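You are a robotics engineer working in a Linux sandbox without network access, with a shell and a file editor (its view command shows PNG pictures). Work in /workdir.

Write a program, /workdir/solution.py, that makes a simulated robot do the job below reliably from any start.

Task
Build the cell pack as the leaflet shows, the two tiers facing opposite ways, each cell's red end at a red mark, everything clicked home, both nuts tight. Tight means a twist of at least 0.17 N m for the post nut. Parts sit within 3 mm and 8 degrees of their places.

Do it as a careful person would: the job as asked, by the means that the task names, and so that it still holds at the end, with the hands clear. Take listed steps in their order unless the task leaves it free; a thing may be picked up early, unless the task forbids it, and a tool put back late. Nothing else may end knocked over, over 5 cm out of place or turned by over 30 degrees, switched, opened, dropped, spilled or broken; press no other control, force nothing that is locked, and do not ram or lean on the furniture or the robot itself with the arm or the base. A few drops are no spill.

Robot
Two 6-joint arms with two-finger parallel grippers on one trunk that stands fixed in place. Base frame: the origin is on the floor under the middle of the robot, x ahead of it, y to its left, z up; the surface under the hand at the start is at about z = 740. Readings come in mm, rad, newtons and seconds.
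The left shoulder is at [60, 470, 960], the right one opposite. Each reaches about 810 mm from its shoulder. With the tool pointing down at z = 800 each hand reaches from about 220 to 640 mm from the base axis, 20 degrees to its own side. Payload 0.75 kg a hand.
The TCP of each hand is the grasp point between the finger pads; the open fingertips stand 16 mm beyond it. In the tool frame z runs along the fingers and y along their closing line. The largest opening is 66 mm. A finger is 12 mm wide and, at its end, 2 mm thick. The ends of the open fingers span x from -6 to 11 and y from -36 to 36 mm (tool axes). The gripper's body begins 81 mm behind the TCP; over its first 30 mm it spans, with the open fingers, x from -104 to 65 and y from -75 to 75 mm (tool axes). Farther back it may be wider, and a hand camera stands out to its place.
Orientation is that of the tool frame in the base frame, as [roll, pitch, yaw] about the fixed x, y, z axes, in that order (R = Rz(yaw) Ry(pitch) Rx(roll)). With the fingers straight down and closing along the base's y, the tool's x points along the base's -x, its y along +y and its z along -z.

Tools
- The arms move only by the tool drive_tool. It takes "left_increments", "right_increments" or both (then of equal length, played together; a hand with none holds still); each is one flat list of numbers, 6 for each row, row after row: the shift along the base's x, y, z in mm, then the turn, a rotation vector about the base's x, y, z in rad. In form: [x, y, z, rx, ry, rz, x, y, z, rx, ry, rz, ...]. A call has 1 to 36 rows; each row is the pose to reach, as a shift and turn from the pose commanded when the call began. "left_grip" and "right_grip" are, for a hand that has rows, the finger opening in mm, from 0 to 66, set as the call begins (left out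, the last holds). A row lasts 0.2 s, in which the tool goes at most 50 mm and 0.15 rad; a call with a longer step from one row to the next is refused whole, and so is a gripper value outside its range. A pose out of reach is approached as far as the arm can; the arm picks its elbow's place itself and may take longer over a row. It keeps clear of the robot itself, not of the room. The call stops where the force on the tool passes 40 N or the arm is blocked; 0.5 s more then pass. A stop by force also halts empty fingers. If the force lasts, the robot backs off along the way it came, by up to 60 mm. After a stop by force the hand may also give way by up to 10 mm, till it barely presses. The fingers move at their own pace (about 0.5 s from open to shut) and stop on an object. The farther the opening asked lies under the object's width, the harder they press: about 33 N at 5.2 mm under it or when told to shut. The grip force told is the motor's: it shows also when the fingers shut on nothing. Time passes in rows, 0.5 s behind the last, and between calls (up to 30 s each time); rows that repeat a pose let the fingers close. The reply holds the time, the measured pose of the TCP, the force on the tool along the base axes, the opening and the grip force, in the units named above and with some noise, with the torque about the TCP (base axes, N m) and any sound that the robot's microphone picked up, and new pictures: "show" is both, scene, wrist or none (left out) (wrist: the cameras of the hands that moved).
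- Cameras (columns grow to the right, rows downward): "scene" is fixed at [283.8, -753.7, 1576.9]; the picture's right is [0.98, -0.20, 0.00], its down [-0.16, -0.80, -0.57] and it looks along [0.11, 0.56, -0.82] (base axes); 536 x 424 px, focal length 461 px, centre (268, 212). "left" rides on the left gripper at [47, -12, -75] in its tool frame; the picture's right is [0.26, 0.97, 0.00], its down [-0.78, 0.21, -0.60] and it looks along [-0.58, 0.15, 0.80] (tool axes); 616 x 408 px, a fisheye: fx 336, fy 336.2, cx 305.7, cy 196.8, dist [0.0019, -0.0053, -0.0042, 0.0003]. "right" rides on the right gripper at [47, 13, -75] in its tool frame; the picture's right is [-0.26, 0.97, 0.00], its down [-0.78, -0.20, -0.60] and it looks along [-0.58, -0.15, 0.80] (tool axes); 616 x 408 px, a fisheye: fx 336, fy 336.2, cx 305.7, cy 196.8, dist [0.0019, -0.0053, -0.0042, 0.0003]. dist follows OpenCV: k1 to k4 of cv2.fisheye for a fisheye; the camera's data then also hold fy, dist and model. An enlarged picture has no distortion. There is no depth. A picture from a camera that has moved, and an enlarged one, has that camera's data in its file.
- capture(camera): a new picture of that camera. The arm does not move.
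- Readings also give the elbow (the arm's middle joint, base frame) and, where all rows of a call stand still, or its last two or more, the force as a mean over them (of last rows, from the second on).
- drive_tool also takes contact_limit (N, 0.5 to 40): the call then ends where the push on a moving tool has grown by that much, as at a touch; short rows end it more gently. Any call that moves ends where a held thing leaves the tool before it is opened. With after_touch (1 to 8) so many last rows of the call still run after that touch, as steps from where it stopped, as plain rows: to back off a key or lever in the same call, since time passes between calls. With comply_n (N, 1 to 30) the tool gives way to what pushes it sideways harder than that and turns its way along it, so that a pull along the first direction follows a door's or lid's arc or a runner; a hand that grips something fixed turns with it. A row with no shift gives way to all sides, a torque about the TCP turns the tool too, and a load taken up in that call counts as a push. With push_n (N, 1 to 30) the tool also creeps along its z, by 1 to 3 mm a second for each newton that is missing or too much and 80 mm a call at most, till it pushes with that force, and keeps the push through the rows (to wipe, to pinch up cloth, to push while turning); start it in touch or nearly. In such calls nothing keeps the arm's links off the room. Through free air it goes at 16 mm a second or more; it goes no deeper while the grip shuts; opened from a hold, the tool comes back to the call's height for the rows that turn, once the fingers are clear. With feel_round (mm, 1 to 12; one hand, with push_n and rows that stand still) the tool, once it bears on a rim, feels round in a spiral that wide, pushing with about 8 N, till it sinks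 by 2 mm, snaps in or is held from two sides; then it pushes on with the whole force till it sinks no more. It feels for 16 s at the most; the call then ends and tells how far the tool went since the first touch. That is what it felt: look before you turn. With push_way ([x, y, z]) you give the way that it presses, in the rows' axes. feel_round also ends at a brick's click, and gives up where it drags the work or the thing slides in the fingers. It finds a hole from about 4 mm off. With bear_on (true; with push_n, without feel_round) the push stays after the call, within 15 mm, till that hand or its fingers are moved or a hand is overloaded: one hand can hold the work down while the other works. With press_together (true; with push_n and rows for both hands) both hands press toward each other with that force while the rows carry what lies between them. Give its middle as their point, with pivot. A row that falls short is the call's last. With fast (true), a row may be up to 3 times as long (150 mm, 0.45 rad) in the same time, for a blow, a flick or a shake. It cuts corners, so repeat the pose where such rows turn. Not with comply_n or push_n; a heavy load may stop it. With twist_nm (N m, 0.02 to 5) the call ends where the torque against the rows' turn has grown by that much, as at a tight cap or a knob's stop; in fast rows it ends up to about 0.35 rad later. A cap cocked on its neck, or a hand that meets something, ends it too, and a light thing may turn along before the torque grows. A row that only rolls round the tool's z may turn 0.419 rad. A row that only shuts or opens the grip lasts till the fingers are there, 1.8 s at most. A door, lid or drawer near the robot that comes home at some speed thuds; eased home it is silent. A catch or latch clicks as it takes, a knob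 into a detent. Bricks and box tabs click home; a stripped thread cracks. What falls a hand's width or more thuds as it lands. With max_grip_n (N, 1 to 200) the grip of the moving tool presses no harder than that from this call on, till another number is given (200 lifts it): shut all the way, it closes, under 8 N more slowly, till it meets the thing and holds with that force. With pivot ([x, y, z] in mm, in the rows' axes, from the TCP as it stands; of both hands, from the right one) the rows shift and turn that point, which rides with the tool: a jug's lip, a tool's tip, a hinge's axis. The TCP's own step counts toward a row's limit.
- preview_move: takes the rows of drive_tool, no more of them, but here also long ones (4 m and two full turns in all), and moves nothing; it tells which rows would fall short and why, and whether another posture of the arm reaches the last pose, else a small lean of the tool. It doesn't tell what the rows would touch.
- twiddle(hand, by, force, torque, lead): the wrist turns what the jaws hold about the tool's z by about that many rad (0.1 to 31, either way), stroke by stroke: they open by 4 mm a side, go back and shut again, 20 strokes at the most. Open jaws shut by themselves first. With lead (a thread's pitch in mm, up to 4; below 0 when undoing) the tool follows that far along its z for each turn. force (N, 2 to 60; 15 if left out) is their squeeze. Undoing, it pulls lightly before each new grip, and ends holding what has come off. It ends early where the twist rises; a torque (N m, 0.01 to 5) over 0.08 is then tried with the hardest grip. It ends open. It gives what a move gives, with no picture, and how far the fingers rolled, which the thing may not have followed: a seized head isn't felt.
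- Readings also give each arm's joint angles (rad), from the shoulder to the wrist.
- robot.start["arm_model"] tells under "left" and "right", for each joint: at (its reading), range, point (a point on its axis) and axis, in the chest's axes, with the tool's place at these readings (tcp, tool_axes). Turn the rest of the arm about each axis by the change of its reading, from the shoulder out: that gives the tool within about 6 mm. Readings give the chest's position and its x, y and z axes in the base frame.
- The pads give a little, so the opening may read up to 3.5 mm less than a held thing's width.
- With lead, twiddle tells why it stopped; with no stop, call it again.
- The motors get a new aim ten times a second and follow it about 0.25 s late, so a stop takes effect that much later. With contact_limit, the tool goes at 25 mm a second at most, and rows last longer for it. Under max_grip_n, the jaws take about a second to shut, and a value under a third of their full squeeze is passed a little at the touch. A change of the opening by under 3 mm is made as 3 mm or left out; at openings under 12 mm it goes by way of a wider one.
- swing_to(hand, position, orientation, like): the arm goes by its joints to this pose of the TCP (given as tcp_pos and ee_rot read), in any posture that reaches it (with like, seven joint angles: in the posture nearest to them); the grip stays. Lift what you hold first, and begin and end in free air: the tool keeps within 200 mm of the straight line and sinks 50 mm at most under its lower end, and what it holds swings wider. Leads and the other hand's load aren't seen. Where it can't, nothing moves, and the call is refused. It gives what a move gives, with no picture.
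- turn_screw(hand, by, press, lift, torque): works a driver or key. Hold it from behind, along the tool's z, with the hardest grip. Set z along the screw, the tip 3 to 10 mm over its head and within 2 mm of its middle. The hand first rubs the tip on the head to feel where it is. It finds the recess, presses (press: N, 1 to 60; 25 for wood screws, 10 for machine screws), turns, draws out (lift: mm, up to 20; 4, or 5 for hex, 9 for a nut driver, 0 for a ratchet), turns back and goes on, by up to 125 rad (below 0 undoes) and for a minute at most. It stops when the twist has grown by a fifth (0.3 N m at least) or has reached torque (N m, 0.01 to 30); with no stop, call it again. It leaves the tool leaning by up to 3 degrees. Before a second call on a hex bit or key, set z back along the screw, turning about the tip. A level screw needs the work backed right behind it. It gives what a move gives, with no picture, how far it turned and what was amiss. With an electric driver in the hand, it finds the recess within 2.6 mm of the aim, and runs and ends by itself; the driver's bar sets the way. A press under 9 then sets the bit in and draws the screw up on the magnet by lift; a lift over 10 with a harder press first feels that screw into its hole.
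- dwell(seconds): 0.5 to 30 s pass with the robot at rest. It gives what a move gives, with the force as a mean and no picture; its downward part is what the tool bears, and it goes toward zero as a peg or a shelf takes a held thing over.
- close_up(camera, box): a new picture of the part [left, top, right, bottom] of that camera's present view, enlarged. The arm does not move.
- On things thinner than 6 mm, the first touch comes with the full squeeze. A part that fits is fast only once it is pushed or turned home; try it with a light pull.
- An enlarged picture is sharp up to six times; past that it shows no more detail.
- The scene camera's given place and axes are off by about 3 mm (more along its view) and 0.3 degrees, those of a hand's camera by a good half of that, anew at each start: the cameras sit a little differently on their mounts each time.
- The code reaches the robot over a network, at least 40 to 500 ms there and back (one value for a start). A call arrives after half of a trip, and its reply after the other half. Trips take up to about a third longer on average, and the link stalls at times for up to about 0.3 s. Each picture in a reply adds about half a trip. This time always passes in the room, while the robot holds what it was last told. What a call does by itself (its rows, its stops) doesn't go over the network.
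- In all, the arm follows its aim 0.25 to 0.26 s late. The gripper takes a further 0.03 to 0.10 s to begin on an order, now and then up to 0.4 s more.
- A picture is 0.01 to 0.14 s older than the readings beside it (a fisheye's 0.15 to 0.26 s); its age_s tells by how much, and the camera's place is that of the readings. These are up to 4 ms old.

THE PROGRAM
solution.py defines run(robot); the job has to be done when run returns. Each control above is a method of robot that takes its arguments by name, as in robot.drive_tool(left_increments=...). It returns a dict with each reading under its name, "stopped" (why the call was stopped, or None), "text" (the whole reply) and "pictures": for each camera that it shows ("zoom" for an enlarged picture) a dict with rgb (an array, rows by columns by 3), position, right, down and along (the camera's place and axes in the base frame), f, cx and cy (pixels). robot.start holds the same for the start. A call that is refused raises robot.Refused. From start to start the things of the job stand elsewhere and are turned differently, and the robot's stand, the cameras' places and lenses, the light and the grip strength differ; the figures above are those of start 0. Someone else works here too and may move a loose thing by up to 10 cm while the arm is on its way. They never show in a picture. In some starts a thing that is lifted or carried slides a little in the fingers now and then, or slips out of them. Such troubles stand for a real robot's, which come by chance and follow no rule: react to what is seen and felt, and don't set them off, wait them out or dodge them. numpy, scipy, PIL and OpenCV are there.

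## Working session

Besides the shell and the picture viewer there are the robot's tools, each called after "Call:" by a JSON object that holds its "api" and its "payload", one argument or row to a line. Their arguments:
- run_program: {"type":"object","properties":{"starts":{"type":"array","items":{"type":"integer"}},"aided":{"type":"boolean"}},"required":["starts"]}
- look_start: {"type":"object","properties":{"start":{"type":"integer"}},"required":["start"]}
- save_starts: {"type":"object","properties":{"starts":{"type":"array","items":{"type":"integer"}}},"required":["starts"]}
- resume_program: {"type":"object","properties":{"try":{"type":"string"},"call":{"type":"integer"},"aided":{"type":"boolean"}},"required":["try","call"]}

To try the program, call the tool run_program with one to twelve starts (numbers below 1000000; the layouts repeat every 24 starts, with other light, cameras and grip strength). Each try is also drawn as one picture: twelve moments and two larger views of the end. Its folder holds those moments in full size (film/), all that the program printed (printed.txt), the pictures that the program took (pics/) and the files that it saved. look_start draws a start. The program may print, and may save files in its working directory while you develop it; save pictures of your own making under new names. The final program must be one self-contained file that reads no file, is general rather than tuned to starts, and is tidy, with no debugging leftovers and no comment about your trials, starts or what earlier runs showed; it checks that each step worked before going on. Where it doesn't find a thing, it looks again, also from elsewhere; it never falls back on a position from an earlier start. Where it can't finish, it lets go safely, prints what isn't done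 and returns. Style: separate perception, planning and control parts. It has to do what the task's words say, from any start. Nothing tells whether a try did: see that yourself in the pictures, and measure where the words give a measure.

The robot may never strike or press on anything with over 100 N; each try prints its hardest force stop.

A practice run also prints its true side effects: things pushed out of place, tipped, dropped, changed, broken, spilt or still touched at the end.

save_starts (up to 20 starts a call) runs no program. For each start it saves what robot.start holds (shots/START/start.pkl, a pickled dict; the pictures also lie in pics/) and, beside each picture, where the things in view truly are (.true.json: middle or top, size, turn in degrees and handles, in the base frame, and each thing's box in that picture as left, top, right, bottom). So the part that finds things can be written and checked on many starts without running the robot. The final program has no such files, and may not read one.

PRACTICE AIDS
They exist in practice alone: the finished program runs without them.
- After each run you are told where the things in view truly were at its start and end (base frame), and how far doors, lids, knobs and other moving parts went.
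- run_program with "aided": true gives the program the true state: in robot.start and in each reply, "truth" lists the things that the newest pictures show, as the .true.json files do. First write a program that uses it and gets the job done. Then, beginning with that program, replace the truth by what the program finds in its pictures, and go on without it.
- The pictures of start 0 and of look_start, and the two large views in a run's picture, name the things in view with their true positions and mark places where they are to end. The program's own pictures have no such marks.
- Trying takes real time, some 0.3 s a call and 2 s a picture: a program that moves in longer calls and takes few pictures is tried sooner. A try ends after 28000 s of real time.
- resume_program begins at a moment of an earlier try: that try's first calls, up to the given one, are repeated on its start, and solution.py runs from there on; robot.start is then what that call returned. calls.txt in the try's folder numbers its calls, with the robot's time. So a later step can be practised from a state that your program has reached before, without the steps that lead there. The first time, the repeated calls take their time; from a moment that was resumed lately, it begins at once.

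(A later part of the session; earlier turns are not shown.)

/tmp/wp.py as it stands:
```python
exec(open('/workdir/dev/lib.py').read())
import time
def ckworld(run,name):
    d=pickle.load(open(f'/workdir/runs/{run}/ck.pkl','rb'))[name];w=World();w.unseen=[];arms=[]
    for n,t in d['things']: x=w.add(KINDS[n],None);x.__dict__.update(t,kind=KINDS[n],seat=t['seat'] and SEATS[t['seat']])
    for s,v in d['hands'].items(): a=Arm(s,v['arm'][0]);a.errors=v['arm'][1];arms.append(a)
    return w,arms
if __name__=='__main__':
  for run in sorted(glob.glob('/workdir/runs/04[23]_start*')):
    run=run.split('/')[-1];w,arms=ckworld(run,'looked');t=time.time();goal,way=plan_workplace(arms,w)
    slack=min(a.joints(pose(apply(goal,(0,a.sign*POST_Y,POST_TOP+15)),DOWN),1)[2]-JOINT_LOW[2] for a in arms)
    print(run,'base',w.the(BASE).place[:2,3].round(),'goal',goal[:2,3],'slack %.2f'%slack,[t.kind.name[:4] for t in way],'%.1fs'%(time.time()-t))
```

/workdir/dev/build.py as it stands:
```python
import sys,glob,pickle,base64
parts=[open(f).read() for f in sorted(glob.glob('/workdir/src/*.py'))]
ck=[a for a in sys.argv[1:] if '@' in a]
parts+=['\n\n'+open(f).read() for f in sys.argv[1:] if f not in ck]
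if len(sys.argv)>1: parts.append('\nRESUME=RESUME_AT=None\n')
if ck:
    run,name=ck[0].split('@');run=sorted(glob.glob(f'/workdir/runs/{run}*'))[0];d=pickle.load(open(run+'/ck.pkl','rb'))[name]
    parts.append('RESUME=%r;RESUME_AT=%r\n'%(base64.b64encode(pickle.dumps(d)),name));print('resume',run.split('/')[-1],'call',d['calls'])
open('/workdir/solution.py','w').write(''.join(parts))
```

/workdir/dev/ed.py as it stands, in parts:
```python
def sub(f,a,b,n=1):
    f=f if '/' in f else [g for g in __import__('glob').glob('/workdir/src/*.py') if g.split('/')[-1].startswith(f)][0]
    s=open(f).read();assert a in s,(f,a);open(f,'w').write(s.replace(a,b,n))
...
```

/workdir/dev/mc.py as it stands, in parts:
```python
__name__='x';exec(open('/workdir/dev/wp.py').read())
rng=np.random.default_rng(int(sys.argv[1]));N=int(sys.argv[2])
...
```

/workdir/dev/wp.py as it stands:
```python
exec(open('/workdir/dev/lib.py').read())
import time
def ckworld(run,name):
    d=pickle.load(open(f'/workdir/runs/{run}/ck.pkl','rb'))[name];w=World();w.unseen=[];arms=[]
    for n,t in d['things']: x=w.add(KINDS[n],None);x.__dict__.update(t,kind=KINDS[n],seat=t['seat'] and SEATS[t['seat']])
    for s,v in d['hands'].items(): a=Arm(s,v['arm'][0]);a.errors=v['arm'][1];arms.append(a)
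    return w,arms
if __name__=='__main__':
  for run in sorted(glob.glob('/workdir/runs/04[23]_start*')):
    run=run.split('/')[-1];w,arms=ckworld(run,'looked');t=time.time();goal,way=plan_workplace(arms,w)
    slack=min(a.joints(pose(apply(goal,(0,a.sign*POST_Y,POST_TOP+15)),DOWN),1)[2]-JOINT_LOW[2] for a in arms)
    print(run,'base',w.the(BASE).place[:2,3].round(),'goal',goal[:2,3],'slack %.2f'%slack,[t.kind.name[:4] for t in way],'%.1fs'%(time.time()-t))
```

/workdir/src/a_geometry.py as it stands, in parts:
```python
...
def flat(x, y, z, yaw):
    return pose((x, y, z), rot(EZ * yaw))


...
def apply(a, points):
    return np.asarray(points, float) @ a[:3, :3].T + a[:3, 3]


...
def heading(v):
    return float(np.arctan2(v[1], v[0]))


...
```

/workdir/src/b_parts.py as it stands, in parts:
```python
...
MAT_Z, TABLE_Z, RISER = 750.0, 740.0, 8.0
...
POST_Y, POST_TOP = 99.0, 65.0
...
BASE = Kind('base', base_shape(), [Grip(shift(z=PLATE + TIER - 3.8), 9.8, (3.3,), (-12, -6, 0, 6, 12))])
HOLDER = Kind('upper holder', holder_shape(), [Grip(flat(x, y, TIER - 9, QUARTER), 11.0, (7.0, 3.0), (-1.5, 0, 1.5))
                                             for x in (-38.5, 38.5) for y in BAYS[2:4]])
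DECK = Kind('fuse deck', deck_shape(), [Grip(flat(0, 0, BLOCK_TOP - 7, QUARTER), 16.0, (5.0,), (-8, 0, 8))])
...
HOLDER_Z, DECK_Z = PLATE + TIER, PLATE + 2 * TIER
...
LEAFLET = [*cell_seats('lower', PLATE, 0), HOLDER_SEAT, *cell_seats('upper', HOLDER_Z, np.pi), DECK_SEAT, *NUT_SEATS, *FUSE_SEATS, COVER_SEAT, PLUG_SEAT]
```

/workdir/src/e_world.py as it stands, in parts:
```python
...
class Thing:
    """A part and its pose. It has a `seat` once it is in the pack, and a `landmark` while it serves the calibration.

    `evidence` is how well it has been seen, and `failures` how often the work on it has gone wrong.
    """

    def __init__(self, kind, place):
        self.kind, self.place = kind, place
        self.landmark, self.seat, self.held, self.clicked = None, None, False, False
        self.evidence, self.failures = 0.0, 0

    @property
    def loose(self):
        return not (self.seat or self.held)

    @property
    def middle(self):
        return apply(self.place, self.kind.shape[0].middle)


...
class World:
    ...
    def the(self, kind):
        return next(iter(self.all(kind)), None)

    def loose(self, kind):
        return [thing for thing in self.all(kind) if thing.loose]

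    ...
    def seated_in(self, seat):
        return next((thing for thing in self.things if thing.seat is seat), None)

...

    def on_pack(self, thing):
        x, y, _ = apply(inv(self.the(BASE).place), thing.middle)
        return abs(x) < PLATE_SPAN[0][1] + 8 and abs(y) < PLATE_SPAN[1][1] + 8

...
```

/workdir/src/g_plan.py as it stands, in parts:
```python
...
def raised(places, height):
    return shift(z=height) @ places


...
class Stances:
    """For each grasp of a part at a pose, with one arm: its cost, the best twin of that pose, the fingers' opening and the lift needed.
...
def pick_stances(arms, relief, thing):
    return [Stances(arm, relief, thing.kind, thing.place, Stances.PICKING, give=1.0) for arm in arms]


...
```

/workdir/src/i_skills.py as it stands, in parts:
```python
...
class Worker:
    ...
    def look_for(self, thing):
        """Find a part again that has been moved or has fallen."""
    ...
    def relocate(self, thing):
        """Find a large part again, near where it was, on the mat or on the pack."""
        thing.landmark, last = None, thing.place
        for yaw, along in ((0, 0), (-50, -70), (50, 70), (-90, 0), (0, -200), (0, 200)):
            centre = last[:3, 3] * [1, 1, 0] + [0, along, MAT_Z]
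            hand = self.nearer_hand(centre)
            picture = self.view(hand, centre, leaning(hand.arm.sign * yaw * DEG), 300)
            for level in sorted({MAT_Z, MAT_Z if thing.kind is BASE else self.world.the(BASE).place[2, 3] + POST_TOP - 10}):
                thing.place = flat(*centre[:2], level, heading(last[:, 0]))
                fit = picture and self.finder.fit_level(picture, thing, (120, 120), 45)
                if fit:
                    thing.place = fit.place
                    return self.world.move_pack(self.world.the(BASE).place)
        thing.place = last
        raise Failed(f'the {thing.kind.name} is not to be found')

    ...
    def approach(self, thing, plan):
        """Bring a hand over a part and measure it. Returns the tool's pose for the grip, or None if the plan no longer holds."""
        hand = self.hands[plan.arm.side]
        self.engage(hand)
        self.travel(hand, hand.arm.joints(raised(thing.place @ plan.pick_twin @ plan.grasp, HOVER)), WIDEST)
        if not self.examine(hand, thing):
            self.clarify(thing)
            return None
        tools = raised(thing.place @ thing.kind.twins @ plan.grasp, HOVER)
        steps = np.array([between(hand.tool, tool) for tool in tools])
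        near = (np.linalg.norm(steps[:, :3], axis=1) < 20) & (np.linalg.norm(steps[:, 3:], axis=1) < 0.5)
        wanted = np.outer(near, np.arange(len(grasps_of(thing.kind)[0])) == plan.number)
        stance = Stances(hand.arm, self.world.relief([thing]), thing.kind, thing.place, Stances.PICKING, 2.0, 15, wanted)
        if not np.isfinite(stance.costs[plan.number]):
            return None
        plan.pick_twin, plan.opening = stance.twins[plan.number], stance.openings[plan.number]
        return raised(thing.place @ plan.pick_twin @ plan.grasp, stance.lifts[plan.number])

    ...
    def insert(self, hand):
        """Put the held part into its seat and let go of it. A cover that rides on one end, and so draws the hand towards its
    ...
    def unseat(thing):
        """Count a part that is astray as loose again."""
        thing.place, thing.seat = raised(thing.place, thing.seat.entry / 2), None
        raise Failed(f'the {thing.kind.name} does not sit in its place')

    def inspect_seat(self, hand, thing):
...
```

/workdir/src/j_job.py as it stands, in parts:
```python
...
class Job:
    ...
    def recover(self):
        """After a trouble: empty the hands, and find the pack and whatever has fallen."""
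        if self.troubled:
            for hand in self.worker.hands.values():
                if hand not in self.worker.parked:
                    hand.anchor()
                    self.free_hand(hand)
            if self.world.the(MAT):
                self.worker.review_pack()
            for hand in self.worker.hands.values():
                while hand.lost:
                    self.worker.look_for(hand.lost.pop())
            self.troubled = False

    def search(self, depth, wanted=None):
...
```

```bash
cd /workdir; sed -n 36,52p src/f_find.py; sed -n 291,332p src/f_find.py; grep -n 'def search_shape' -A32 src/c_vision.py | cut -d- -f2- | cut -c1-190
```

```text
        picture.recalibrate()

    def fit_level(self, picture, thing, reach=None, swing=3):
        """Fit one of the large level parts, where it is expected or within a reach (along x and y) and a swing (degrees) of that."""
        shape, others, guesses = thing.kind.shape, self.world.bodies(without=[thing]), [thing.place]
        if thing.kind is BASE:
            shape, others = self.world.pack_shape(), self.world.bodies(without=self.world.pack())
        if reach is not None:
            top = thing.place[2, 3] + (7 if thing.kind is DECK else max(s.points[:, 2].max() for s in shape if s.radius > 80))
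            strips = int(reach[1] / 70) + 1
            guesses = [search_shape(picture, shape, shift(y=reach[1] * (2 * k + 1 - strips) / strips) @ thing.place, top, (70 + swing, 125),
                                    (reach[0], reach[1] / strips), np.arange(-swing, swing + 1, 3) * DEG, 2.0)[1] for k in range(strips)]
        fits = [fit_shape([picture], shape, guess, [10, 10, 10, 0.07, 0.07, 0.07], others, 4 if reach is None else 6) for guess in guesses]
        best = max(fits, key=lambda fit: fit.share * min(fit.count, 100))
        best = fit_shape([picture], shape, best.place, [10, 10, 10, 0.07, 0.07, 0.07], others, 2)
        return best if best.share > 0.6 and best.count > 60 else None


    def bare_grounds(self, picture):
        """Masks of the pixels that show no known thing: over the table and mat together, over the mat, and over the table."""
        mat, size = self.world.the(MAT), (picture.width, picture.height)
        pixels = np.stack(np.meshgrid(np.arange(1.5, picture.width, 4), np.arange(1.5, picture.height, 4)), -1)
        shown = picture.clear(pixels) & self.on_table(picture.on_level(pixels, TABLE_Z), -4)
        on_mat = self.ground(picture.on_level(pixels, MAT_Z - 4)) > TABLE_Z
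        free = cv2.dilate(tints(picture.rgb)[..., (IS_GREEN, IS_TEAL)].max(2), np.ones((5, 5))) < 0.7
        for thing in self.world.things:
            if thing.kind is not COVER:
                free &= ~picture.silhouette(thing.kind.shape[2:] if thing is mat else thing.kind.shape, thing.place, 3.5)
        return [free & (cv2.erode(cv2.resize(mask.astype(np.uint8), size), np.ones((9, 9), np.uint8)) > 0)
                for mask in (shown, shown & on_mat, shown & ~on_mat)]

    def search_cover(self, pictures, middle, reach):
        """The likeliest poses of the clear cover within a reach of a point: where its bluish haze and its outlines show together."""
        step, masks, found = 1.5, [self.bare_grounds(picture) for picture in pictures], []
        xs, ys = (middle[k] + np.arange(-reach[k] - 50, reach[k] + 50, step) for k in (0, 1))

        @lru_cache(maxsize=None)
        def field(of, level):
            grid = np.stack(np.broadcast_arrays(xs[:, None], ys, level), -1)
            fields, worths = zip(*(of(picture, shown[0] if of is edge_field else shown[1:], grid) for picture, shown in zip(pictures, masks)))
            return sum(fields) / (sum(worths) + 0.7)[..., None]

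        for rest, ground in product(COVER.rests[:2] + COVER.rests[3:], (MAT_Z, TABLE_Z)):
            sizes, yaws = np.abs(rest[:3, :3]) @ COVER_SIZE, np.arange(0, 180, 4) * DEG
            seen = np.dstack([field(edge_field, ground + sizes[2]) + 0.7 * field(edge_field, ground), field(haze_field, MAT_Z + 6)])
            best, turned = np.zeros(seen.shape[:2], np.float32), np.zeros(seen.shape[:2])
            for yaw in yaws:
                template = rectangle_template(sizes[:2], yaw, step)
                match = sum(cv2.filter2D(seen[..., k], -1, template[..., k], borderType=cv2.BORDER_CONSTANT) for k in range(3))
                best, turned = np.maximum(best, match), np.where(match > best, yaw, turned)
            for _ in range(2):
                row, column = np.unravel_index(best.argmax(), best.shape)
                place = flat(xs[row], ys[column], ground, turned[row, column]) @ rest
                points = apply(place, COVER.skin)
                if 0.15 < np.mean(np.abs(self.ground(points) - ground) < 5):
                    found.append((best[row, column], place))
                best[np.hypot(xs[:, None] - xs[row], ys - ys[column]) < 60] = 0
        return sorted(found, key=lambda pair: -pair[0])

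230:def search_shape(picture, solids, place, level, size, reach, yaws, step, others=()):
    """Slide and turn a shape on its level till its colours match the picture's best. Returns the match and the pose.

    `size` is half the shape's extent and `reach` how far it may slide (both along x and y). `others` are left out of the picture.
    """
    def grid(half):
        xs, ys = (np.arange(-n, n + 1) * step for n in np.ceil(np.array(half) / step))
        return np.stack(np.broadcast_arrays(xs[:, None] + place[0, 3], ys + place[1, 3], level), -1)

    def looks(rgb, known):
        light = rgb.mean(-1)
        light = (light - np.median(light[known])) / 250 if known.any() else 0 * light
        return (np.dstack([tints(rgb), light]) * known[..., None]).astype(np.float32)

    def correlate(a, b):
        return sum(cv2.matchTemplate(a[..., k], b[..., k], cv2.TM_CCORR) for k in range(a.shape[2]))

    view, window = inv(picture.camera), grid(size)
    pixels = picture.pixels(grid(np.add(size, reach)))
    known = picture.clear(pixels, others)
    seen = looks(picture.sample(pixels, picture.rgb).astype(np.float32), known)
    energy = correlate((seen ** 2).sum(-1, keepdims=True), np.ones(window.shape[:2] + (1,), np.float32))
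    rays, best = unit(apply(view, window).reshape(-1, 3)), (-1.0, place)
    for yaw in yaws:
        turned = nudge(place, np.r_[0, 0, 0, 0, 0, yaw])
        drawn = looks(cast([(solids, view @ turned)], rays)[1].reshape(window.shape), np.ones(window.shape[:2], bool))
        match = correlate(seen, drawn) / np.sqrt((np.maximum(energy, 0) + 0.3 * (drawn ** 2).sum()) * (drawn ** 2).sum() + 1e-6)
        at = np.unravel_index(match.argmax(), match.shape)
        if match[at] > best[0]:
            best = float(match[at]), shift(*((at - (np.array(match.shape) - 1) / 2) * step)) @ turned
    return best
```

```bash
cd /workdir; cat > /tmp/e4.py <<'E'
import sys;sys.path.insert(0,'/workdir/dev')
from ed import *
sub('e','''    def on_pack(self, thing):''','''    def seat_fallen(self):
        """Count a loose part that has fallen into an empty seat as put there, unless it has been found astray before."""
        for seat in LEAFLET:
            home = self.the(BASE).place @ seat.home
            for thing, twin in product(self.loose(seat.kind), seat.kind.twins):
                off = apply(thing.place @ twin, seat.guides) - apply(home, seat.guides)
                inside = np.abs(off[:, :2]).max() < 3 and -4 < off[:, 2].min() and off[:, 2].max() < seat.entry - seat.bite
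                if inside and thing.place[2, 2] > 0.8 and not thing.failures and not self.seated_in(seat):
                    thing.seat, thing.place = seat, home

    def on_pack(self, thing):''')
sub('j','''                    self.worker.look_for(hand.lost.pop())
''','''                    self.worker.look_for(hand.lost.pop())
                    self.world.seat_fallen()
''')
sub('i','''        thing.place, thing.seat = raised(thing.place, thing.seat.entry / 2), None
''','''        thing.place, thing.seat = raised(thing.place, thing.seat.entry / 2), None
        thing.failures += 1
''')
sub('i','''        thing.landmark, last = None, thing.place
''','''        thing.landmark, last = None, thing.place
        levels = {HOLDER: (0, POST_TOP - 10, HOLDER_Z), DECK: (0, POST_TOP - 5), BASE: (0,)}[thing.kind]
''')
sub('i','''            for level in sorted({MAT_Z, MAT_Z if thing.kind is BASE else self.world.the(BASE).place[2, 3] + POST_TOP - 10}):
                thing.place = flat(*centre[:2], level, heading(last[:, 0]))''','''            for level in levels:
                thing.place = flat(*centre[:2], MAT_Z + level, heading(last[:, 0]))''')
sub('g','''    return [Stances(arm, relief, thing.kind, thing.place, Stances.PICKING, give=1.0) for arm in arms]''','''    return [Stances(arm, relief, thing.kind, thing.place, Stances.PICKING, thing.shallowness) for arm in arms]''')
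sub('e','''    @property
    def middle(self):''','''    @property
    def shallowness(self):
        """By how much a grip on it may fall short of its depth: the more, the more often it could not be had."""
        return 1.0 + np.clip(self.failures - 1, 0, 3)

    @property
    def middle(self):''')
sub('i',"thing.place, Stances.PICKING, 2.0, 15, wanted)","thing.place, Stances.PICKING, thing.shallowness + 1, 15, wanted)")
E
python3 /tmp/e4.py; python3 dev/build.py; python3 dev/mock.py 2>&1 | tail -5; python3 dev/build.py dev/hooks.py dev/x6.py; cat dev/sum.py
```

```text
Trouble: the fuse deck is not to be seen.
Trouble: the fuse deck is not to be seen.
Trouble: the fuse deck is not to be seen.
Not done: lower cell 6, lower cell 5, lower cell 1, lower cell 2, lower cell 3, lower cell 4, upper holder, upper cell 6, upper cell 5, upper cell 1, upper cell 2, upper cell 3, upper cell 4, fuse deck, left nut, right nut, yellow fuse, green fuse, cover, plug
mock ok 53 95.30000000000001
# usage: sum.py RUN... : troubles of each run in brief
import sys,glob,re
for a in sys.argv[1:]:
  for r in sorted(glob.glob(f'/workdir/runs/{a}*')):
    try: L=open(r+'/log.txt').read().split('\n')
    except OSError: continue
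    print('==',r.split('/')[-1],L[-2][:40]);at=''
    for l in L:
        if 'checkpoint' in l: at=l.split('checkpoint ')[1]
        if re.search('FAILED|!!|!feel|thud|Error|STOPPED(?!.*(torque grew|it sank))',l): print('  [%s]'%at,re.sub(' +',' ',l[6:])[:125])
```

Call:
{"api": "run_program", "payload": {
  "starts": [27,29,30,31,33,37,40,25,26,28]
}}

```text
start 27: the program ran to its end; ended at 2108 s after 1245 calls; force stops 1, the hardest at 40 N; side effects: none; picture: runs/045_start27/film.png
truly, at the start (base frame, mm): pack base middle [524.0, 44.0, 782.0], turned -90.0 degrees; upper cell holder middle [525.0, 314.0, 761.0], turned 90.0 degrees; fuse deck middle [529.0, -226.0, 767.0], turned -90.0 degrees; lithium cell middle [376.0, 218.0, 759.0], turned -90.0 degrees; lithium cell middle [303.0, 294.0, 749.0], turned -2.0 degrees; lithium cell middle [371.0, 271.0, 759.0], turned 177.0 degrees; lithium cell middle [375.0, 332.0, 759.0], turned -90.0 degrees; lithium cell middle [320.0, 408.0, 759.0], turned 4.0 degrees; lithium cell middle [375.0, 408.0, 759.0], turned 90.0 degrees; lithium cell middle [364.0, -83.0, 759.0], turned -31.0 degrees; lithium cell middle [444.0, -189.0, 759.0], turned -6.0 degrees; lithium cell middle [304.0, -185.0, 749.0], turned -8.0 degrees; lithium cell middle [380.0, -246.0, 759.0], turned -90.0 degrees; lithium cell middle [380.0, -284.0, 759.0], turned 90.0 degrees; lithium cell middle [372.0, -349.0, 759.0], turned 71.0 degrees; post nut middle [281.0, 43.0, 748.0], turned -90.0 degrees
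truly, at the end (base frame, mm): pack base middle [458.0, 17.0, 782.0], turned -89.0 degrees; upper cell holder middle [460.0, 17.0, 791.0], turned 91.0 degrees; fuse deck middle [461.0, 17.0, 812.0], turned -89.0 degrees; post nut middle [460.0, 117.0, 816.0], turned 102.0 degrees; post nut middle [463.0, -81.0, 816.0], turned 125.0 degrees; yellow blade fuse middle [460.0, 35.0, 827.0], turned 91.0 degrees; green blade fuse middle [461.0, -3.0, 827.0], turned 91.0 degrees; fuse hood middle [461.0, 17.0, 828.0], turned -89.0 degrees; arming link middle [433.0, -40.0, 825.0], turned 90.0 degrees; purple t-shirt middle [604.0, -541.0, 786.0], its own corners (two of the hem, then the upper outer ends) [[702.0, -584.0, 742.0], [670.0, -565.0, 741.0], [700.0, -502.0, 771.0], [700.0, -515.0, 744.0]], the middle of its top edge [545.0, -520.0, 819.0], 12% lying open
Trouble: the nut does not sit in its place.
built

start 29: the program ran to its end; ended at 2255 s after 1188 calls; force stops 0; side effects: none; picture: runs/045_start29/film.png
truly, at the start (base frame, mm): pack base middle [528.0, -57.0, 782.0], turned -89.0 degrees; upper cell holder middle [526.0, 213.0, 761.0], turned 91.0 degrees; fuse deck middle [536.0, -327.0, 767.0], turned -89.0 degrees; lithium cell middle [378.0, 115.0, 759.0], turned -89.0 degrees; lithium cell middle [452.0, 124.0, 759.0], turned 172.0 degrees; lithium cell middle [377.0, 191.0, 759.0], turned 91.0 degrees; lithium cell middle [376.0, 229.0, 759.0], turned -89.0 degrees; lithium cell middle [389.0, 398.0, 749.0], turned 90.0 degrees; lithium cell middle [375.0, 305.0, 759.0], turned 91.0 degrees; lithium cell middle [325.0, -215.0, 759.0], turned -123.0 degrees; lithium cell middle [385.0, -273.0, 759.0], turned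 -89.0 degrees; lithium cell middle [309.0, -331.0, 755.0], turned -119.0 degrees; lithium cell middle [261.0, -362.0, 749.0], turned -35.0 degrees; lithium cell middle [387.0, -387.0, 759.0], turned 91.0 degrees; lithium cell middle [459.0, -416.0, 759.0], turned 157.0 degrees; post nut middle [352.0, -112.0, 758.0], turned -77.0 degrees
truly, at the end (base frame, mm): pack base middle [437.0, -28.0, 782.0], turned -88.0 degrees; upper cell holder middle [439.0, -27.0, 791.0], turned 92.0 degrees; fuse deck middle [441.0, -28.0, 812.0], turned -88.0 degrees; post nut middle [436.0, 71.0, 816.0], turned 147.0 degrees; post nut middle [443.0, -126.0, 816.0], turned 98.0 degrees; yellow blade fuse middle [440.0, -9.0, 827.0], turned 91.0 degrees; green blade fuse middle [351.0, -46.0, 763.0], turned -163.0 degrees; fuse hood middle [291.0, -76.0, 760.0], turned -90.0 degrees; arming link middle [293.0, 73.0, 745.0], turned 90.0 degrees; cell pack board middle [486.0, -58.0, 751.0], turned -89.0 degrees
Trouble: no hand can get at the green fuse.
Trouble: no hand can get at the green fuse.
Trouble: no hand can get at the green fuse.
Trouble: no hand can get at the green fuse.
Trouble: no hand can get at the green fuse.
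Trouble: no hand can get at the green fuse.
gave up at green fuse

start 30: the program ran to its end; ended at 1922 s after 1130 calls; force stops 0; side effects: none; picture: runs/045_start30/film.png
truly, at the start (base frame, mm): pack base middle [571.0, 54.0, 782.0], turned -91.0 degrees; upper cell holder middle [576.0, 323.0, 761.0], turned 89.0 degrees; fuse deck middle [571.0, -216.0, 767.0], turned -91.0 degrees; lithium cell middle [345.0, 181.0, 749.0], turned -15.0 degrees; lithium cell middle [426.0, 268.0, 759.0], turned -91.0 degrees; lithium cell middle [354.0, 299.0, 749.0], turned 0.0 degrees; lithium cell middle [427.0, 344.0, 759.0], turned -91.0 degrees; lithium cell middle [500.0, 374.0, 759.0], turned -171.0 degrees; lithium cell middle [382.0, 430.0, 759.0], turned 18.0 degrees; lithium cell middle [303.0, -45.0, 749.0], turned -42.0 degrees; lithium cell middle [421.0, -158.0, 759.0], turned -91.0 degrees; lithium cell middle [336.0, -168.0, 749.0], turned 172.0 degrees; lithium cell middle [338.0, -287.0, 749.0], turned -22.0 degrees; lithium cell middle [420.0, -272.0, 759.0], turned 89.0 degrees; lithium cell middle [420.0, -310.0, 759.0], turned -91.0 degrees; post nut middle [333.0, 29.0, 748.0], turned 104.0 degrees
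truly, at the end (base frame, mm): pack base middle [463.0, 22.0, 782.0], turned -91.0 degrees; upper cell holder middle [465.0, 22.0, 791.0], turned 89.0 degrees; fuse deck middle [465.0, 21.0, 812.0], turned -91.0 degrees; post nut middle [467.0, 121.0, 816.0], turned -1.0 degrees; post nut middle [464.0, -77.0, 816.0], turned -91.0 degrees; yellow blade fuse middle [465.0, 40.0, 827.0], turned 89.0 degrees; green blade fuse middle [465.0, 2.0, 827.0], turned 89.0 degrees; fuse hood middle [465.0, 21.0, 828.0], turned -91.0 degrees; arming link middle [437.0, -35.0, 825.0], turned 89.0 degrees; purple t-shirt middle [654.0, -541.0, 786.0], its own corners (two of the hem, then the upper outer ends) [[752.0, -584.0, 742.0], [720.0, -565.0, 741.0], [750.0, -502.0, 771.0], [750.0, -515.0, 744.0]], the middle of its top edge [595.0, -520.0, 819.0], 12% lying open
built

start 31: the program ran to its end; ended at 2193 s after 1239 calls; force stops 0; side effects: none; picture: runs/045_start31/film.png
truly, at the start (base frame, mm): pack base middle [562.0, -100.0, 782.0], turned -90.0 degrees; upper cell holder middle [565.0, 170.0, 761.0], turned 90.0 degrees; fuse deck middle [565.0, -370.0, 767.0], turned -90.0 degrees; lithium cell middle [335.0, 58.0, 755.0], turned 102.0 degrees; lithium cell middle [433.0, 134.0, 760.0], turned 69.0 degrees; lithium cell middle [334.0, 143.0, 755.0], turned 95.0 degrees; lithium cell middle [415.0, 189.0, 759.0], turned -90.0 degrees; lithium cell middle [415.0, 227.0, 759.0], turned 90.0 degrees; lithium cell middle [452.0, 292.0, 759.0], turned -171.0 degrees; lithium cell middle [415.0, -275.0, 759.0], turned 90.0 degrees; lithium cell middle [415.0, -313.0, 759.0], turned -90.0 degrees; lithium cell middle [333.0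, -309.0, 755.0], turned 74.0 degrees; lithium cell middle [330.0, -397.0, 749.0], turned 176.0 degrees; lithium cell middle [425.0, -435.0, 759.0], turned 173.0 degrees; lithium cell middle [405.0, -589.0, 749.0], turned -116.0 degrees; post nut middle [449.0, -120.0, 758.0], turned 130.0 degrees
truly, at the end (base frame, mm): pack base middle [497.0, 7.0, 782.0], turned -89.0 degrees; upper cell holder middle [499.0, 7.0, 791.0], turned 91.0 degrees; fuse deck middle [501.0, 8.0, 812.0], turned -89.0 degrees; post nut middle [499.0, 106.0, 816.0], turned -52.0 degrees; post nut middle [501.0, -92.0, 816.0], turned 66.0 degrees; yellow blade fuse middle [501.0, 27.0, 827.0], turned 91.0 degrees; green blade fuse middle [501.0, -11.0, 827.0], turned 91.0 degrees; fuse hood middle [501.0, 8.0, 828.0], turned -89.0 degrees; arming link middle [346.0, -54.0, 745.0], turned -180.0 degrees; cell pack board middle [520.0, -99.0, 751.0], turned -90.0 degrees; purple t-shirt middle [654.0, -691.0, 786.0], its own corners (two of the hem, then the upper outer ends) [[752.0, -733.0, 742.0], [720.0, -715.0, 741.0], [751.0, -651.0, 771.0], [750.0, -665.0, 744.0]], the middle of its top edge [596.0, -669.0, 819.0], 12% lying open
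Trouble: the fingers did not get hold of the plug.
Trouble: the fingers did not get hold of the plug.
Trouble: no hand can get at the plug.
Trouble: the fingers did not get hold of the plug.
Trouble: the fingers did not get hold of the plug.
Trouble: the fingers did not get hold of the plug.
gave up at plug

start 33: the program ran to its end; ended at 1924 s after 1177 calls; force stops 0; side effects: none; picture: runs/045_start33/film.png
truly, at the start (base frame, mm): pack base middle [528.0, -42.0, 782.0], turned -89.0 degrees; upper cell holder middle [526.0, 228.0, 761.0], turned 91.0 degrees; fuse deck middle [535.0, -312.0, 767.0], turned -89.0 degrees; lithium cell middle [381.0, 95.0, 759.0], turned -132.0 degrees; lithium cell middle [377.0, 169.0, 759.0], turned -89.0 degrees; lithium cell middle [262.0, 222.0, 749.0], turned 132.0 degrees; lithium cell middle [316.0, 274.0, 759.0], turned -57.0 degrees; lithium cell middle [319.0, 414.0, 749.0], turned -89.0 degrees; lithium cell middle [408.0, 303.0, 759.0], turned 91.0 degrees; lithium cell middle [384.0, -219.0, 759.0], turned 91.0 degrees; lithium cell middle [384.0, -257.0, 759.0], turned -89.0 degrees; lithium cell middle [385.0, -295.0, 759.0], turned -89.0 degrees; lithium cell middle [385.0, -333.0, 759.0], turned -89.0 degrees; lithium cell middle [386.0, -371.0, 759.0], turned 91.0 degrees; lithium cell middle [448.0, -440.0, 759.0], turned 162.0 degrees; post nut middle [409.0, -63.0, 758.0], turned -30.0 degrees
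truly, at the end (base frame, mm): pack base middle [488.0, -2.0, 782.0], turned -90.0 degrees; upper cell holder middle [491.0, -2.0, 791.0], turned 90.0 degrees; fuse deck middle [491.0, -3.0, 812.0], turned -90.0 degrees; post nut middle [492.0, 97.0, 816.0], turned 6.0 degrees; post nut middle [491.0, -101.0, 816.0], turned -35.0 degrees; yellow blade fuse middle [491.0, 16.0, 827.0], turned 90.0 degrees; green blade fuse middle [491.0, -22.0, 827.0], turned 90.0 degrees; fuse hood middle [491.0, -3.0, 828.0], turned 90.0 degrees; arming link middle [463.0, -59.0, 825.0], turned 90.0 degrees; purple t-shirt middle [604.0, -641.0, 786.0], its own corners (two of the hem, then the upper outer ends) [[702.0, -684.0, 742.0], [670.0, -665.0, 741.0], [700.0, -602.0, 771.0], [700.0, -615.0, 744.0]], the middle of its top edge [545.0, -620.0, 819.0], 12% lying open
built

start 37: the program ran to its end; ended at 2189 s after 1294 calls; force stops 0; side effects: none; picture: runs/045_start37/film.png
truly, at the start (base frame, mm): pack base middle [576.0, -111.0, 782.0], turned -90.0 degrees; upper cell holder middle [578.0, 159.0, 761.0], turned 90.0 degrees; fuse deck middle [580.0, -381.0, 767.0], turned -90.0 degrees; lithium cell middle [333.0, 74.0, 749.0], turned -15.0 degrees; lithium cell middle [445.0, 65.0, 760.0], turned -103.0 degrees; lithium cell middle [428.0, 139.0, 759.0], turned 90.0 degrees; lithium cell middle [402.0, 177.0, 759.0], turned -89.0 degrees; lithium cell middle [428.0, 215.0, 759.0], turned 90.0 degrees; lithium cell middle [384.0, 397.0, 749.0], turned 117.0 degrees; lithium cell middle [430.0, -287.0, 759.0], turned 90.0 degrees; lithium cell middle [447.0, -325.0, 759.0], turned -86.0 degrees; lithium cell middle [430.0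, -363.0, 759.0], turned -90.0 degrees; lithium cell middle [335.0, -356.0, 749.0], turned 3.0 degrees; lithium cell middle [329.0, -448.0, 749.0], turned -60.0 degrees; lithium cell middle [490.0, -431.0, 759.0], turned 6.0 degrees; post nut middle [335.0, -193.0, 748.0], turned 132.0 degrees
truly, at the end (base frame, mm): pack base middle [510.0, 8.0, 782.0], turned -90.0 degrees; upper cell holder middle [513.0, 8.0, 791.0], turned 90.0 degrees; fuse deck middle [513.0, 8.0, 812.0], turned -90.0 degrees; post nut middle [513.0, 107.0, 816.0], turned -177.0 degrees; post nut middle [513.0, -91.0, 816.0], turned 76.0 degrees; yellow blade fuse middle [513.0, 27.0, 827.0], turned 90.0 degrees; green blade fuse middle [393.0, -103.0, 754.0], turned 151.0 degrees; fuse hood middle [416.0, -214.0, 760.0], turned 60.0 degrees; arming link middle [498.0, 182.0, 755.0], turned 150.0 degrees; cell pack board middle [534.0, -111.0, 751.0], turned -90.0 degrees
Trouble: the nut slipped out of the fingers.
Trouble: no hand can get at the green fuse.
Trouble: no hand can get at the green fuse.
Trouble: no hand can get at the green fuse.
Trouble: no hand can get at the green fuse.
Trouble: no hand can get at the green fuse.
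Trouble: no hand can get at the green fuse.
gave up at green fuse

start 40: the program ran to its end; ended at 2674 s after 1645 calls; force stops 3, the hardest at 42 N; side effects: none; picture: runs/045_start40/film.png
truly, at the start (base frame, mm): pack base middle [579.0, -161.0, 782.0], turned -91.0 degrees; upper cell holder middle [585.0, 109.0, 761.0], turned 89.0 degrees; fuse deck middle [579.0, -431.0, 767.0], turned -91.0 degrees; lithium cell middle [434.0, 16.0, 759.0], turned -91.0 degrees; lithium cell middle [434.0, 54.0, 759.0], turned -91.0 degrees; lithium cell middle [435.0, 92.0, 759.0], turned 89.0 degrees; lithium cell middle [358.0, 174.0, 749.0], turned -168.0 degrees; lithium cell middle [497.0, 234.0, 759.0], turned -43.0 degrees; lithium cell middle [366.0, 257.0, 749.0], turned 90.0 degrees; lithium cell middle [430.0, -334.0, 759.0], turned 89.0 degrees; lithium cell middle [429.0, -372.0, 759.0], turned -91.0 degrees; lithium cell middle [429.0, -410.0, 759.0], turned -91.0 degrees; lithium cell middle [428.0, -448.0, 759.0], turned -91.0 degrees; lithium cell middle [501.0, -513.0, 759.0], turned -165.0 degrees; lithium cell middle [335.0, -518.0, 749.0], turned -10.0 degrees; post nut middle [336.0, -211.0, 748.0], turned 45.0 degrees
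truly, at the end (base frame, mm): pack base middle [514.0, -2.0, 782.0], turned -91.0 degrees; upper cell holder middle [516.0, -3.0, 791.0], turned 89.0 degrees; fuse deck middle [516.0, -1.0, 812.0], turned -91.0 degrees; lithium cell middle [516.0, -76.0, 769.0], turned -92.0 degrees; post nut middle [519.0, 97.0, 816.0], turned -60.0 degrees; post nut middle [515.0, -101.0, 816.0], turned 166.0 degrees; yellow blade fuse middle [517.0, 18.0, 827.0], turned 88.0 degrees; green blade fuse middle [516.0, -20.0, 828.0], turned 88.0 degrees; fuse hood middle [490.0, 4.0, 828.0], turned -92.0 degrees; arming link middle [448.0, -303.0, 755.0], turned -80.0 degrees; cell pack board middle [536.0, -161.0, 751.0], turned -91.0 degrees; cell pack leaflet middle [833.0, -162.0, 873.0], turned -86.0 degrees
Trouble: the cell slipped out of the fingers.
Trouble: the right nut cannot be brought to its place.
Trouble: the nut does not sit in its place.
Trouble: the nut slipped out of the fingers.
Trouble: the cover does not sit in its place.
Trouble: the fingers did not get hold of the cover.
Trouble: the fingers did not get hold of the cover.
Trouble: the fingers did not get hold of the cover.
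Trouble: the fingers did not get hold of the cover.
Trouble: the fingers did not get hold of the cover.
gave up at cover

start 25: the program ran to its end; ended at 2217 s after 1256 calls; force stops 8, the hardest at 65 N; side effects: none; picture: runs/045_start25/film.png
truly, at the start (base frame, mm): pack base middle [527.0, 53.0, 782.0], turned -89.0 degrees; upper cell holder middle [525.0, 323.0, 761.0], turned 91.0 degrees; fuse deck middle [534.0, -217.0, 767.0], turned -89.0 degrees; lithium cell middle [347.0, 184.0, 759.0], turned -116.0 degrees; lithium cell middle [287.0, 288.0, 749.0], turned 152.0 degrees; lithium cell middle [445.0, 235.0, 759.0], turned 7.0 degrees; lithium cell middle [443.0, 354.0, 759.0], turned -7.0 degrees; lithium cell middle [374.0, 377.0, 759.0], turned 91.0 degrees; lithium cell middle [373.0, 415.0, 759.0], turned 91.0 degrees; lithium cell middle [383.0, -125.0, 759.0], turned 91.0 degrees; lithium cell middle [274.0, -161.0, 749.0], turned -44.0 degrees; lithium cell middle [384.0, -201.0, 759.0], turned -89.0 degrees; lithium cell middle [307.0, -259.0, 755.0], turned 86.0 degrees; lithium cell middle [455.0, -225.0, 759.0], turned -13.0 degrees; lithium cell middle [380.0, -437.0, 749.0], turned -120.0 degrees; post nut middle [306.0, 33.0, 751.0], turned 90.0 degrees
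truly, at the end (base frame, mm): pack base middle [451.0, 31.0, 782.0], turned -90.0 degrees; upper cell holder middle [453.0, 32.0, 791.0], turned 90.0 degrees; fuse deck middle [454.0, 30.0, 812.0], turned -90.0 degrees; post nut middle [454.0, 130.0, 816.0], turned -16.0 degrees; post nut middle [454.0, -68.0, 816.0], turned 36.0 degrees; yellow blade fuse middle [454.0, 50.0, 827.0], turned 89.0 degrees; green blade fuse middle [454.0, 11.0, 828.0], turned 90.0 degrees; fuse hood middle [454.0, 30.0, 828.0], turned 90.0 degrees; arming link middle [426.0, -26.0, 825.0], turned 90.0 degrees; purple t-shirt middle [604.0, -541.0, 786.0], its own corners (two of the hem, then the upper outer ends) [[702.0, -584.0, 742.0], [670.0, -565.0, 741.0], [700.0, -502.0, 771.0], [700.0, -515.0, 744.0]], the middle of its top edge [545.0, -520.0, 819.0], 12% lying open
Trouble: the nut slipped out of the fingers.
Trouble: the fingers did not get hold of the plug.
built

start 26: the program ran to its end; ended at 2332 s after 1233 calls; force stops 1, the hardest at 40 N; side effects: none; picture: runs/045_start26/film.png
truly, at the start (base frame, mm): pack base middle [526.0, -103.0, 782.0], turned -89.0 degrees; upper cell holder middle [523.0, 167.0, 761.0], turned 91.0 degrees; fuse deck middle [534.0, -373.0, 767.0], turned -89.0 degrees; lithium cell middle [425.0, 45.0, 759.0], turned -16.0 degrees; lithium cell middle [281.0, 53.0, 749.0], turned -7.0 degrees; lithium cell middle [256.0, 145.0, 749.0], turned 170.0 degrees; lithium cell middle [373.0, 184.0, 759.0], turned -89.0 degrees; lithium cell middle [372.0, 222.0, 759.0], turned 91.0 degrees; lithium cell middle [328.0, 279.0, 759.0], turned 144.0 degrees; lithium cell middle [382.0, -280.0, 759.0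], turned 91.0 degrees; lithium cell middle [269.0, -315.0, 749.0], turned -165.0 degrees; lithium cell middle [389.0, -318.0, 759.0], turned -89.0 degrees; lithium cell middle [291.0, -352.0, 749.0], turned -55.0 degrees; lithium cell middle [385.0, -432.0, 759.0], turned 91.0 degrees; lithium cell middle [363.0, -500.0, 759.0], turned -77.0 degrees; post nut middle [420.0, -180.0, 758.0], turned -148.0 degrees
truly, at the end (base frame, mm): pack base middle [461.0, 10.0, 782.0], turned -89.0 degrees; upper cell holder middle [464.0, 10.0, 791.0], turned 91.0 degrees; fuse deck middle [465.0, 10.0, 812.0], turned -89.0 degrees; post nut middle [462.0, 109.0, 816.0], turned 157.0 degrees; post nut middle [466.0, -89.0, 816.0], turned 3.0 degrees; yellow blade fuse middle [464.0, 29.0, 827.0], turned 92.0 degrees; green blade fuse middle [465.0, -10.0, 827.0], turned 92.0 degrees; fuse hood middle [465.0, 10.0, 828.0], turned -89.0 degrees; arming link middle [438.0, -47.0, 825.0], turned 91.0 degrees; purple t-shirt middle [604.0, -691.0, 786.0], its own corners (two of the hem, then the upper outer ends) [[702.0, -734.0, 742.0], [670.0, -715.0, 741.0], [700.0, -652.0, 771.0], [700.0, -665.0, 744.0]], the middle of its top edge [545.0, -670.0, 819.0], 12% lying open
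built

start 28: the program ran to its end; ended at 2034 s after 1268 calls; force stops 0; side effects: none; picture: runs/045_start28/film.png
truly, at the start (base frame, mm): pack base middle [527.0, -54.0, 782.0], turned -91.0 degrees; upper cell holder middle [534.0, 216.0, 761.0], turned 89.0 degrees; fuse deck middle [526.0, -324.0, 767.0], turned -91.0 degrees; lithium cell middle [279.0, 171.0, 749.0], turned -160.0 degrees; lithium cell middle [304.0, 97.0, 755.0], turned -84.0 degrees; lithium cell middle [384.0, 199.0, 759.0], turned 89.0 degrees; lithium cell middle [384.0, 237.0, 759.0], turned -91.0 degrees; lithium cell middle [304.0, 312.0, 755.0], turned 87.0 degrees; lithium cell middle [393.0, 347.0, 759.0], turned -168.0 degrees; lithium cell middle [377.0, -227.0, 759.0], turned 89.0 degrees; lithium cell middle [376.0, -265.0, 759.0], turned -91.0 degrees; lithium cell middle [376.0, -303.0, 759.0], turned -91.0 degrees; lithium cell middle [282.0, -310.0, 749.0], turned 162.0 degrees; lithium cell middle [375.0, -379.0, 759.0], turned 89.0 degrees; lithium cell middle [308.0, -443.0, 758.0], turned -86.0 degrees; post nut middle [337.0, -116.0, 758.0], turned 18.0 degrees
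truly, at the end (base frame, mm): pack base middle [428.0, -51.0, 782.0], turned -92.0 degrees; upper cell holder middle [430.0, -52.0, 791.0], turned 88.0 degrees; fuse deck middle [430.0, -52.0, 812.0], turned -92.0 degrees; lithium cell middle [432.0, 22.0, 792.0], turned 88.0 degrees; lithium cell middle [433.0, 22.0, 769.0], turned -92.0 degrees; post nut middle [434.0, 48.0, 816.0], turned -173.0 degrees; post nut middle [427.0, -150.0, 816.0], turned -124.0 degrees; yellow blade fuse middle [431.0, -33.0, 828.0], turned 88.0 degrees; green blade fuse middle [430.0, -71.0, 827.0], turned 88.0 degrees; fuse hood middle [430.0, -52.0, 828.0], turned 88.0 degrees; arming link middle [400.0, -107.0, 825.0], turned 88.0 degrees; purple t-shirt middle [604.0, -641.0, 786.0], its own corners (two of the hem, then the upper outer ends) [[702.0, -684.0, 742.0], [670.0, -665.0, 741.0], [700.0, -602.0, 771.0], [700.0, -615.0, 744.0]], the middle of its top edge [545.0, -620.0, 819.0], 12% lying open
Trouble: the nut does not sit in its place.
solution.py:524: RuntimeWarning: divide by zero encountered in divide
  clarity = np.where((middle >= left) & (middle > right) & (middle > 1.5), middle / (middle + 8), 0)
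built
```

```bash
cd /workdir; python3 dev/sum.py 045 | cut -c1-125 | awk '{k=$0; gsub(/c[0-9]+ /,"",k); gsub(/\([^)]*\)/,"",k); if (/^==/) delete s; if (s[k]++<2) print}' | head -90
```

```text
== 045_start25  2217 c1256 == checkpoint away
  [] c55 !! survey 0 220
  [upper cell 5] c524 STOPPED drive_tool stopped in row 5 (right hand): the force on the tool passed its limit at 40 N (the r
  [fuse deck] c665 STOPPED drive_tool stopped in row 4 (left hand): the held thing left the tool; the commanded pose is now t
  [fuse deck] c665 FAILED the nut slipped out of the fingers
  [fuse deck] c671 !! look_for nut(304 33 774 y92 e38)
  [yellow fuse] c1063 STOPPED drive_tool stopped in row 4 (left hand): the force on the tool passed its limit at 40 N (the re
  [yellow fuse] c1081 STOPPED drive_tool stopped in row 2 (left hand): the force on the tool passed its limit at 40 N (the re
  [cover] c1187 STOPPED drive_tool stopped in row 3 (right hand): the force on the tool passed its limit at 41 N (the reading
  [cover] c1188 STOPPED drive_tool stopped in row 2 (right hand): the force on the tool passed its limit at 52 N (the reading
  [cover] c1189 STOPPED drive_tool stopped in row 2 (right hand): the force on the tool passed its limit at 65 N (the reading
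  [cover] c1190 STOPPED drive_tool stopped in row 2 (right hand): the force on the tool passed its limit at 50 N (the reading
  [cover] c1191 STOPPED drive_tool stopped in row 2 (right hand): the force on the tool passed its limit at 61 N (the reading
  [cover] c1193 FAILED the fingers did not get hold of the plug
== 045_start26  2331 c1233 == checkpoint away
  [] c55 !! survey 0 220
  [] c140 !! survey 0 380
  [fuse deck] c837 STOPPED drive_tool stopped in row 7 (left hand): the force on the tool passed its limit at 40 N (the readi
  [right nut] c1045 !! survey 0 380
== 045_start27  2108 c1245 == checkpoint away
  [] c58 !! survey 0 220
  [fuse deck] c719 STOPPED drive_tool stopped in row 2 (left hand): the force on the tool passed its limit at 40 N (the readi
  [fuse deck] c720 !feel [ 2.22 -0.09 -1.96 -1.19 -1.15 0.62]
  [left nut] c869 FAILED the nut does not sit in its place
== 045_start28  2034 c1268 == checkpoint away
  [] c58 !! survey 0 220
  [fuse deck] c701 !feel [ 0.29 -2.81 -6.16 -1.34 -1.97 0.34]
  [fuse deck] c727 FAILED the nut does not sit in its place
  [fuse deck] c737 !! clarify nut(432 45 825 y-1 e24)
  [fuse deck] c737 !! look_for nut(432 45 825 y-1 e24)
  [yellow fuse] c1101 !feel [ 1.91 0.69 -6.24 -1.46 -1.67 0.94]
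== 045_start29  2254 c1188 FAILED no hand can get at th
  [] c57 !! survey 0 220
  [left nut] c861 !feel [ 1.17 -0.58 -1.38 1.7 0.81 1.94]
  [yellow fuse] c1023 !! clarify gree(349 -39 764 y28 e44)
  [yellow fuse] c1029 !! clarify gree(352 -38 762 y18 e44)
  [yellow fuse] c1046 FAILED no hand can get at the green fuse
  [yellow fuse] c1074 FAILED no hand can get at the green fuse
== 045_start30  1922 c1130 == checkpoint away
  [] c55 !! survey 0 220
== 045_start31  2193 c1239   grasp miss [ 1.8  -1.12  1
  [] c56 !! survey 0 220
  [looked] c192 !! clarify uppe(562 169 751 y180 e0)
  [looked] c192 !! look_for uppe(562 169 751 y180 e0)
  [looked] c192 !! relocate uppe(562 169 751 y180 e0)
  [left nut] c845 !feel [-1.89 -1.91 -1.1 2.69 -2.44 0.24]
  [cover] c1133 FAILED the fingers did not get hold of the plug
  [cover] c1150 FAILED the fingers did not get hold of the plug
  [cover] c1160 !! clarify plug(342 -48 746 y-180 e40)
  [cover] c1177 !! clarify plug(341 -50 743 y-180 e42)
  [cover] c1183 FAILED no hand can get at the plug
== 045_start33  1924 c1177 == checkpoint away
  [] c57 !! survey 0 220
  [cover] c1166 !feel [-0.59 -0.68 -5.89 1.33 -1.91 0.02]
== 045_start37  2189 c1294 FAILED no hand can get at th
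  [] c56 !! survey 0 220
  [left nut] c887 FAILED the nut slipped out of the fingers
  [left nut] c896 !! look_for nut(515 -88 817 y60 e33)
  [yellow fuse] c1111 !! clarify gree(386 -111 754 y-30 e65)
  [yellow fuse] c1115 !! clarify gree(386 -111 753 y-30 e65)
  [yellow fuse] c1134 FAILED no hand can get at the green fuse
  [yellow fuse] c1167 FAILED no hand can get at the green fuse
== 045_start40  2674 c1645   grasp miss [ 1.57 -0.96  7
  [] c55 !! survey 0 220
  [upper cell 3] c625 STOPPED drive_tool stopped in row 4 (right hand): the held thing left the tool; the commanded pose is n
  [upper cell 3] c625 FAILED the cell slipped out of the fingers
  [upper cell 3] c633 !! look_for cell(442 -331 780 y-180 e63)
  [fuse deck] c733 !! clarify nut(353 35 753 y0 e31)
  [fuse deck] c746 !! look_for nut(353 35 753 y0 e31)
  [fuse deck] c812 STOPPED drive_tool stopped in row 5 (left hand): the held thing left the tool; the commanded pose is now t
  [left nut] c1015 FAILED the right nut cannot be brought to its place
  [left nut] c1086 FAILED the nut does not sit in its place
  [left nut] c1095 !! clarify nut(518 -95 825 y-0 e26)
  [left nut] c1095 !! look_for nut(518 -95 825 y-0 e26)
  [left nut] c1138 STOPPED swing_to stopped (left hand): the held thing left the tool; the commanded pose is now the measured
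  [left nut] c1138 FAILED the nut slipped out of the fingers
  [left nut] c1144 !! look_for nut(337 40 773 y-168 e36)
  [yellow fuse] c1386 STOPPED drive_tool stopped in row 3 (right hand): the force on the tool passed its limit at 40 N (the r
  [yellow fuse] c1405 STOPPED drive_tool stopped in row 1 (right hand): the force on the tool passed its limit at 42 N (the r
  [green fuse] c1467 !feel [ 1.68 -2.46 -3.61 -3.61 -2.22 0.05]
  [green fuse] c1467 enter cover 0.00 [37.83 29.92] !!
  [green fuse] c1493 !feel [ 1.32 0.43 -2.83 -2.28 -1.95 -1.08]
  [green fuse] c1493 enter cover -0.28 [33.56 27.81] !!
  [green fuse] c1514 !feel [ 2.21 -1.52 -3.17 -2.49 -1.6 1.26]
  [green fuse] c1514 enter cover -0.47 [27.94 22.43] !!
  [green fuse] c1554 STOPPED drive_tool stopped in row 5 (left hand): the force on the tool passed its limit at 40 N (the rea
  [green fuse] c1572 FAILED the cover does not sit in its place
  [green fuse] c1590 FAILED the fingers did not get hold of the cover
  [green fuse] c1605 FAILED the fingers did not get hold of the cover
```

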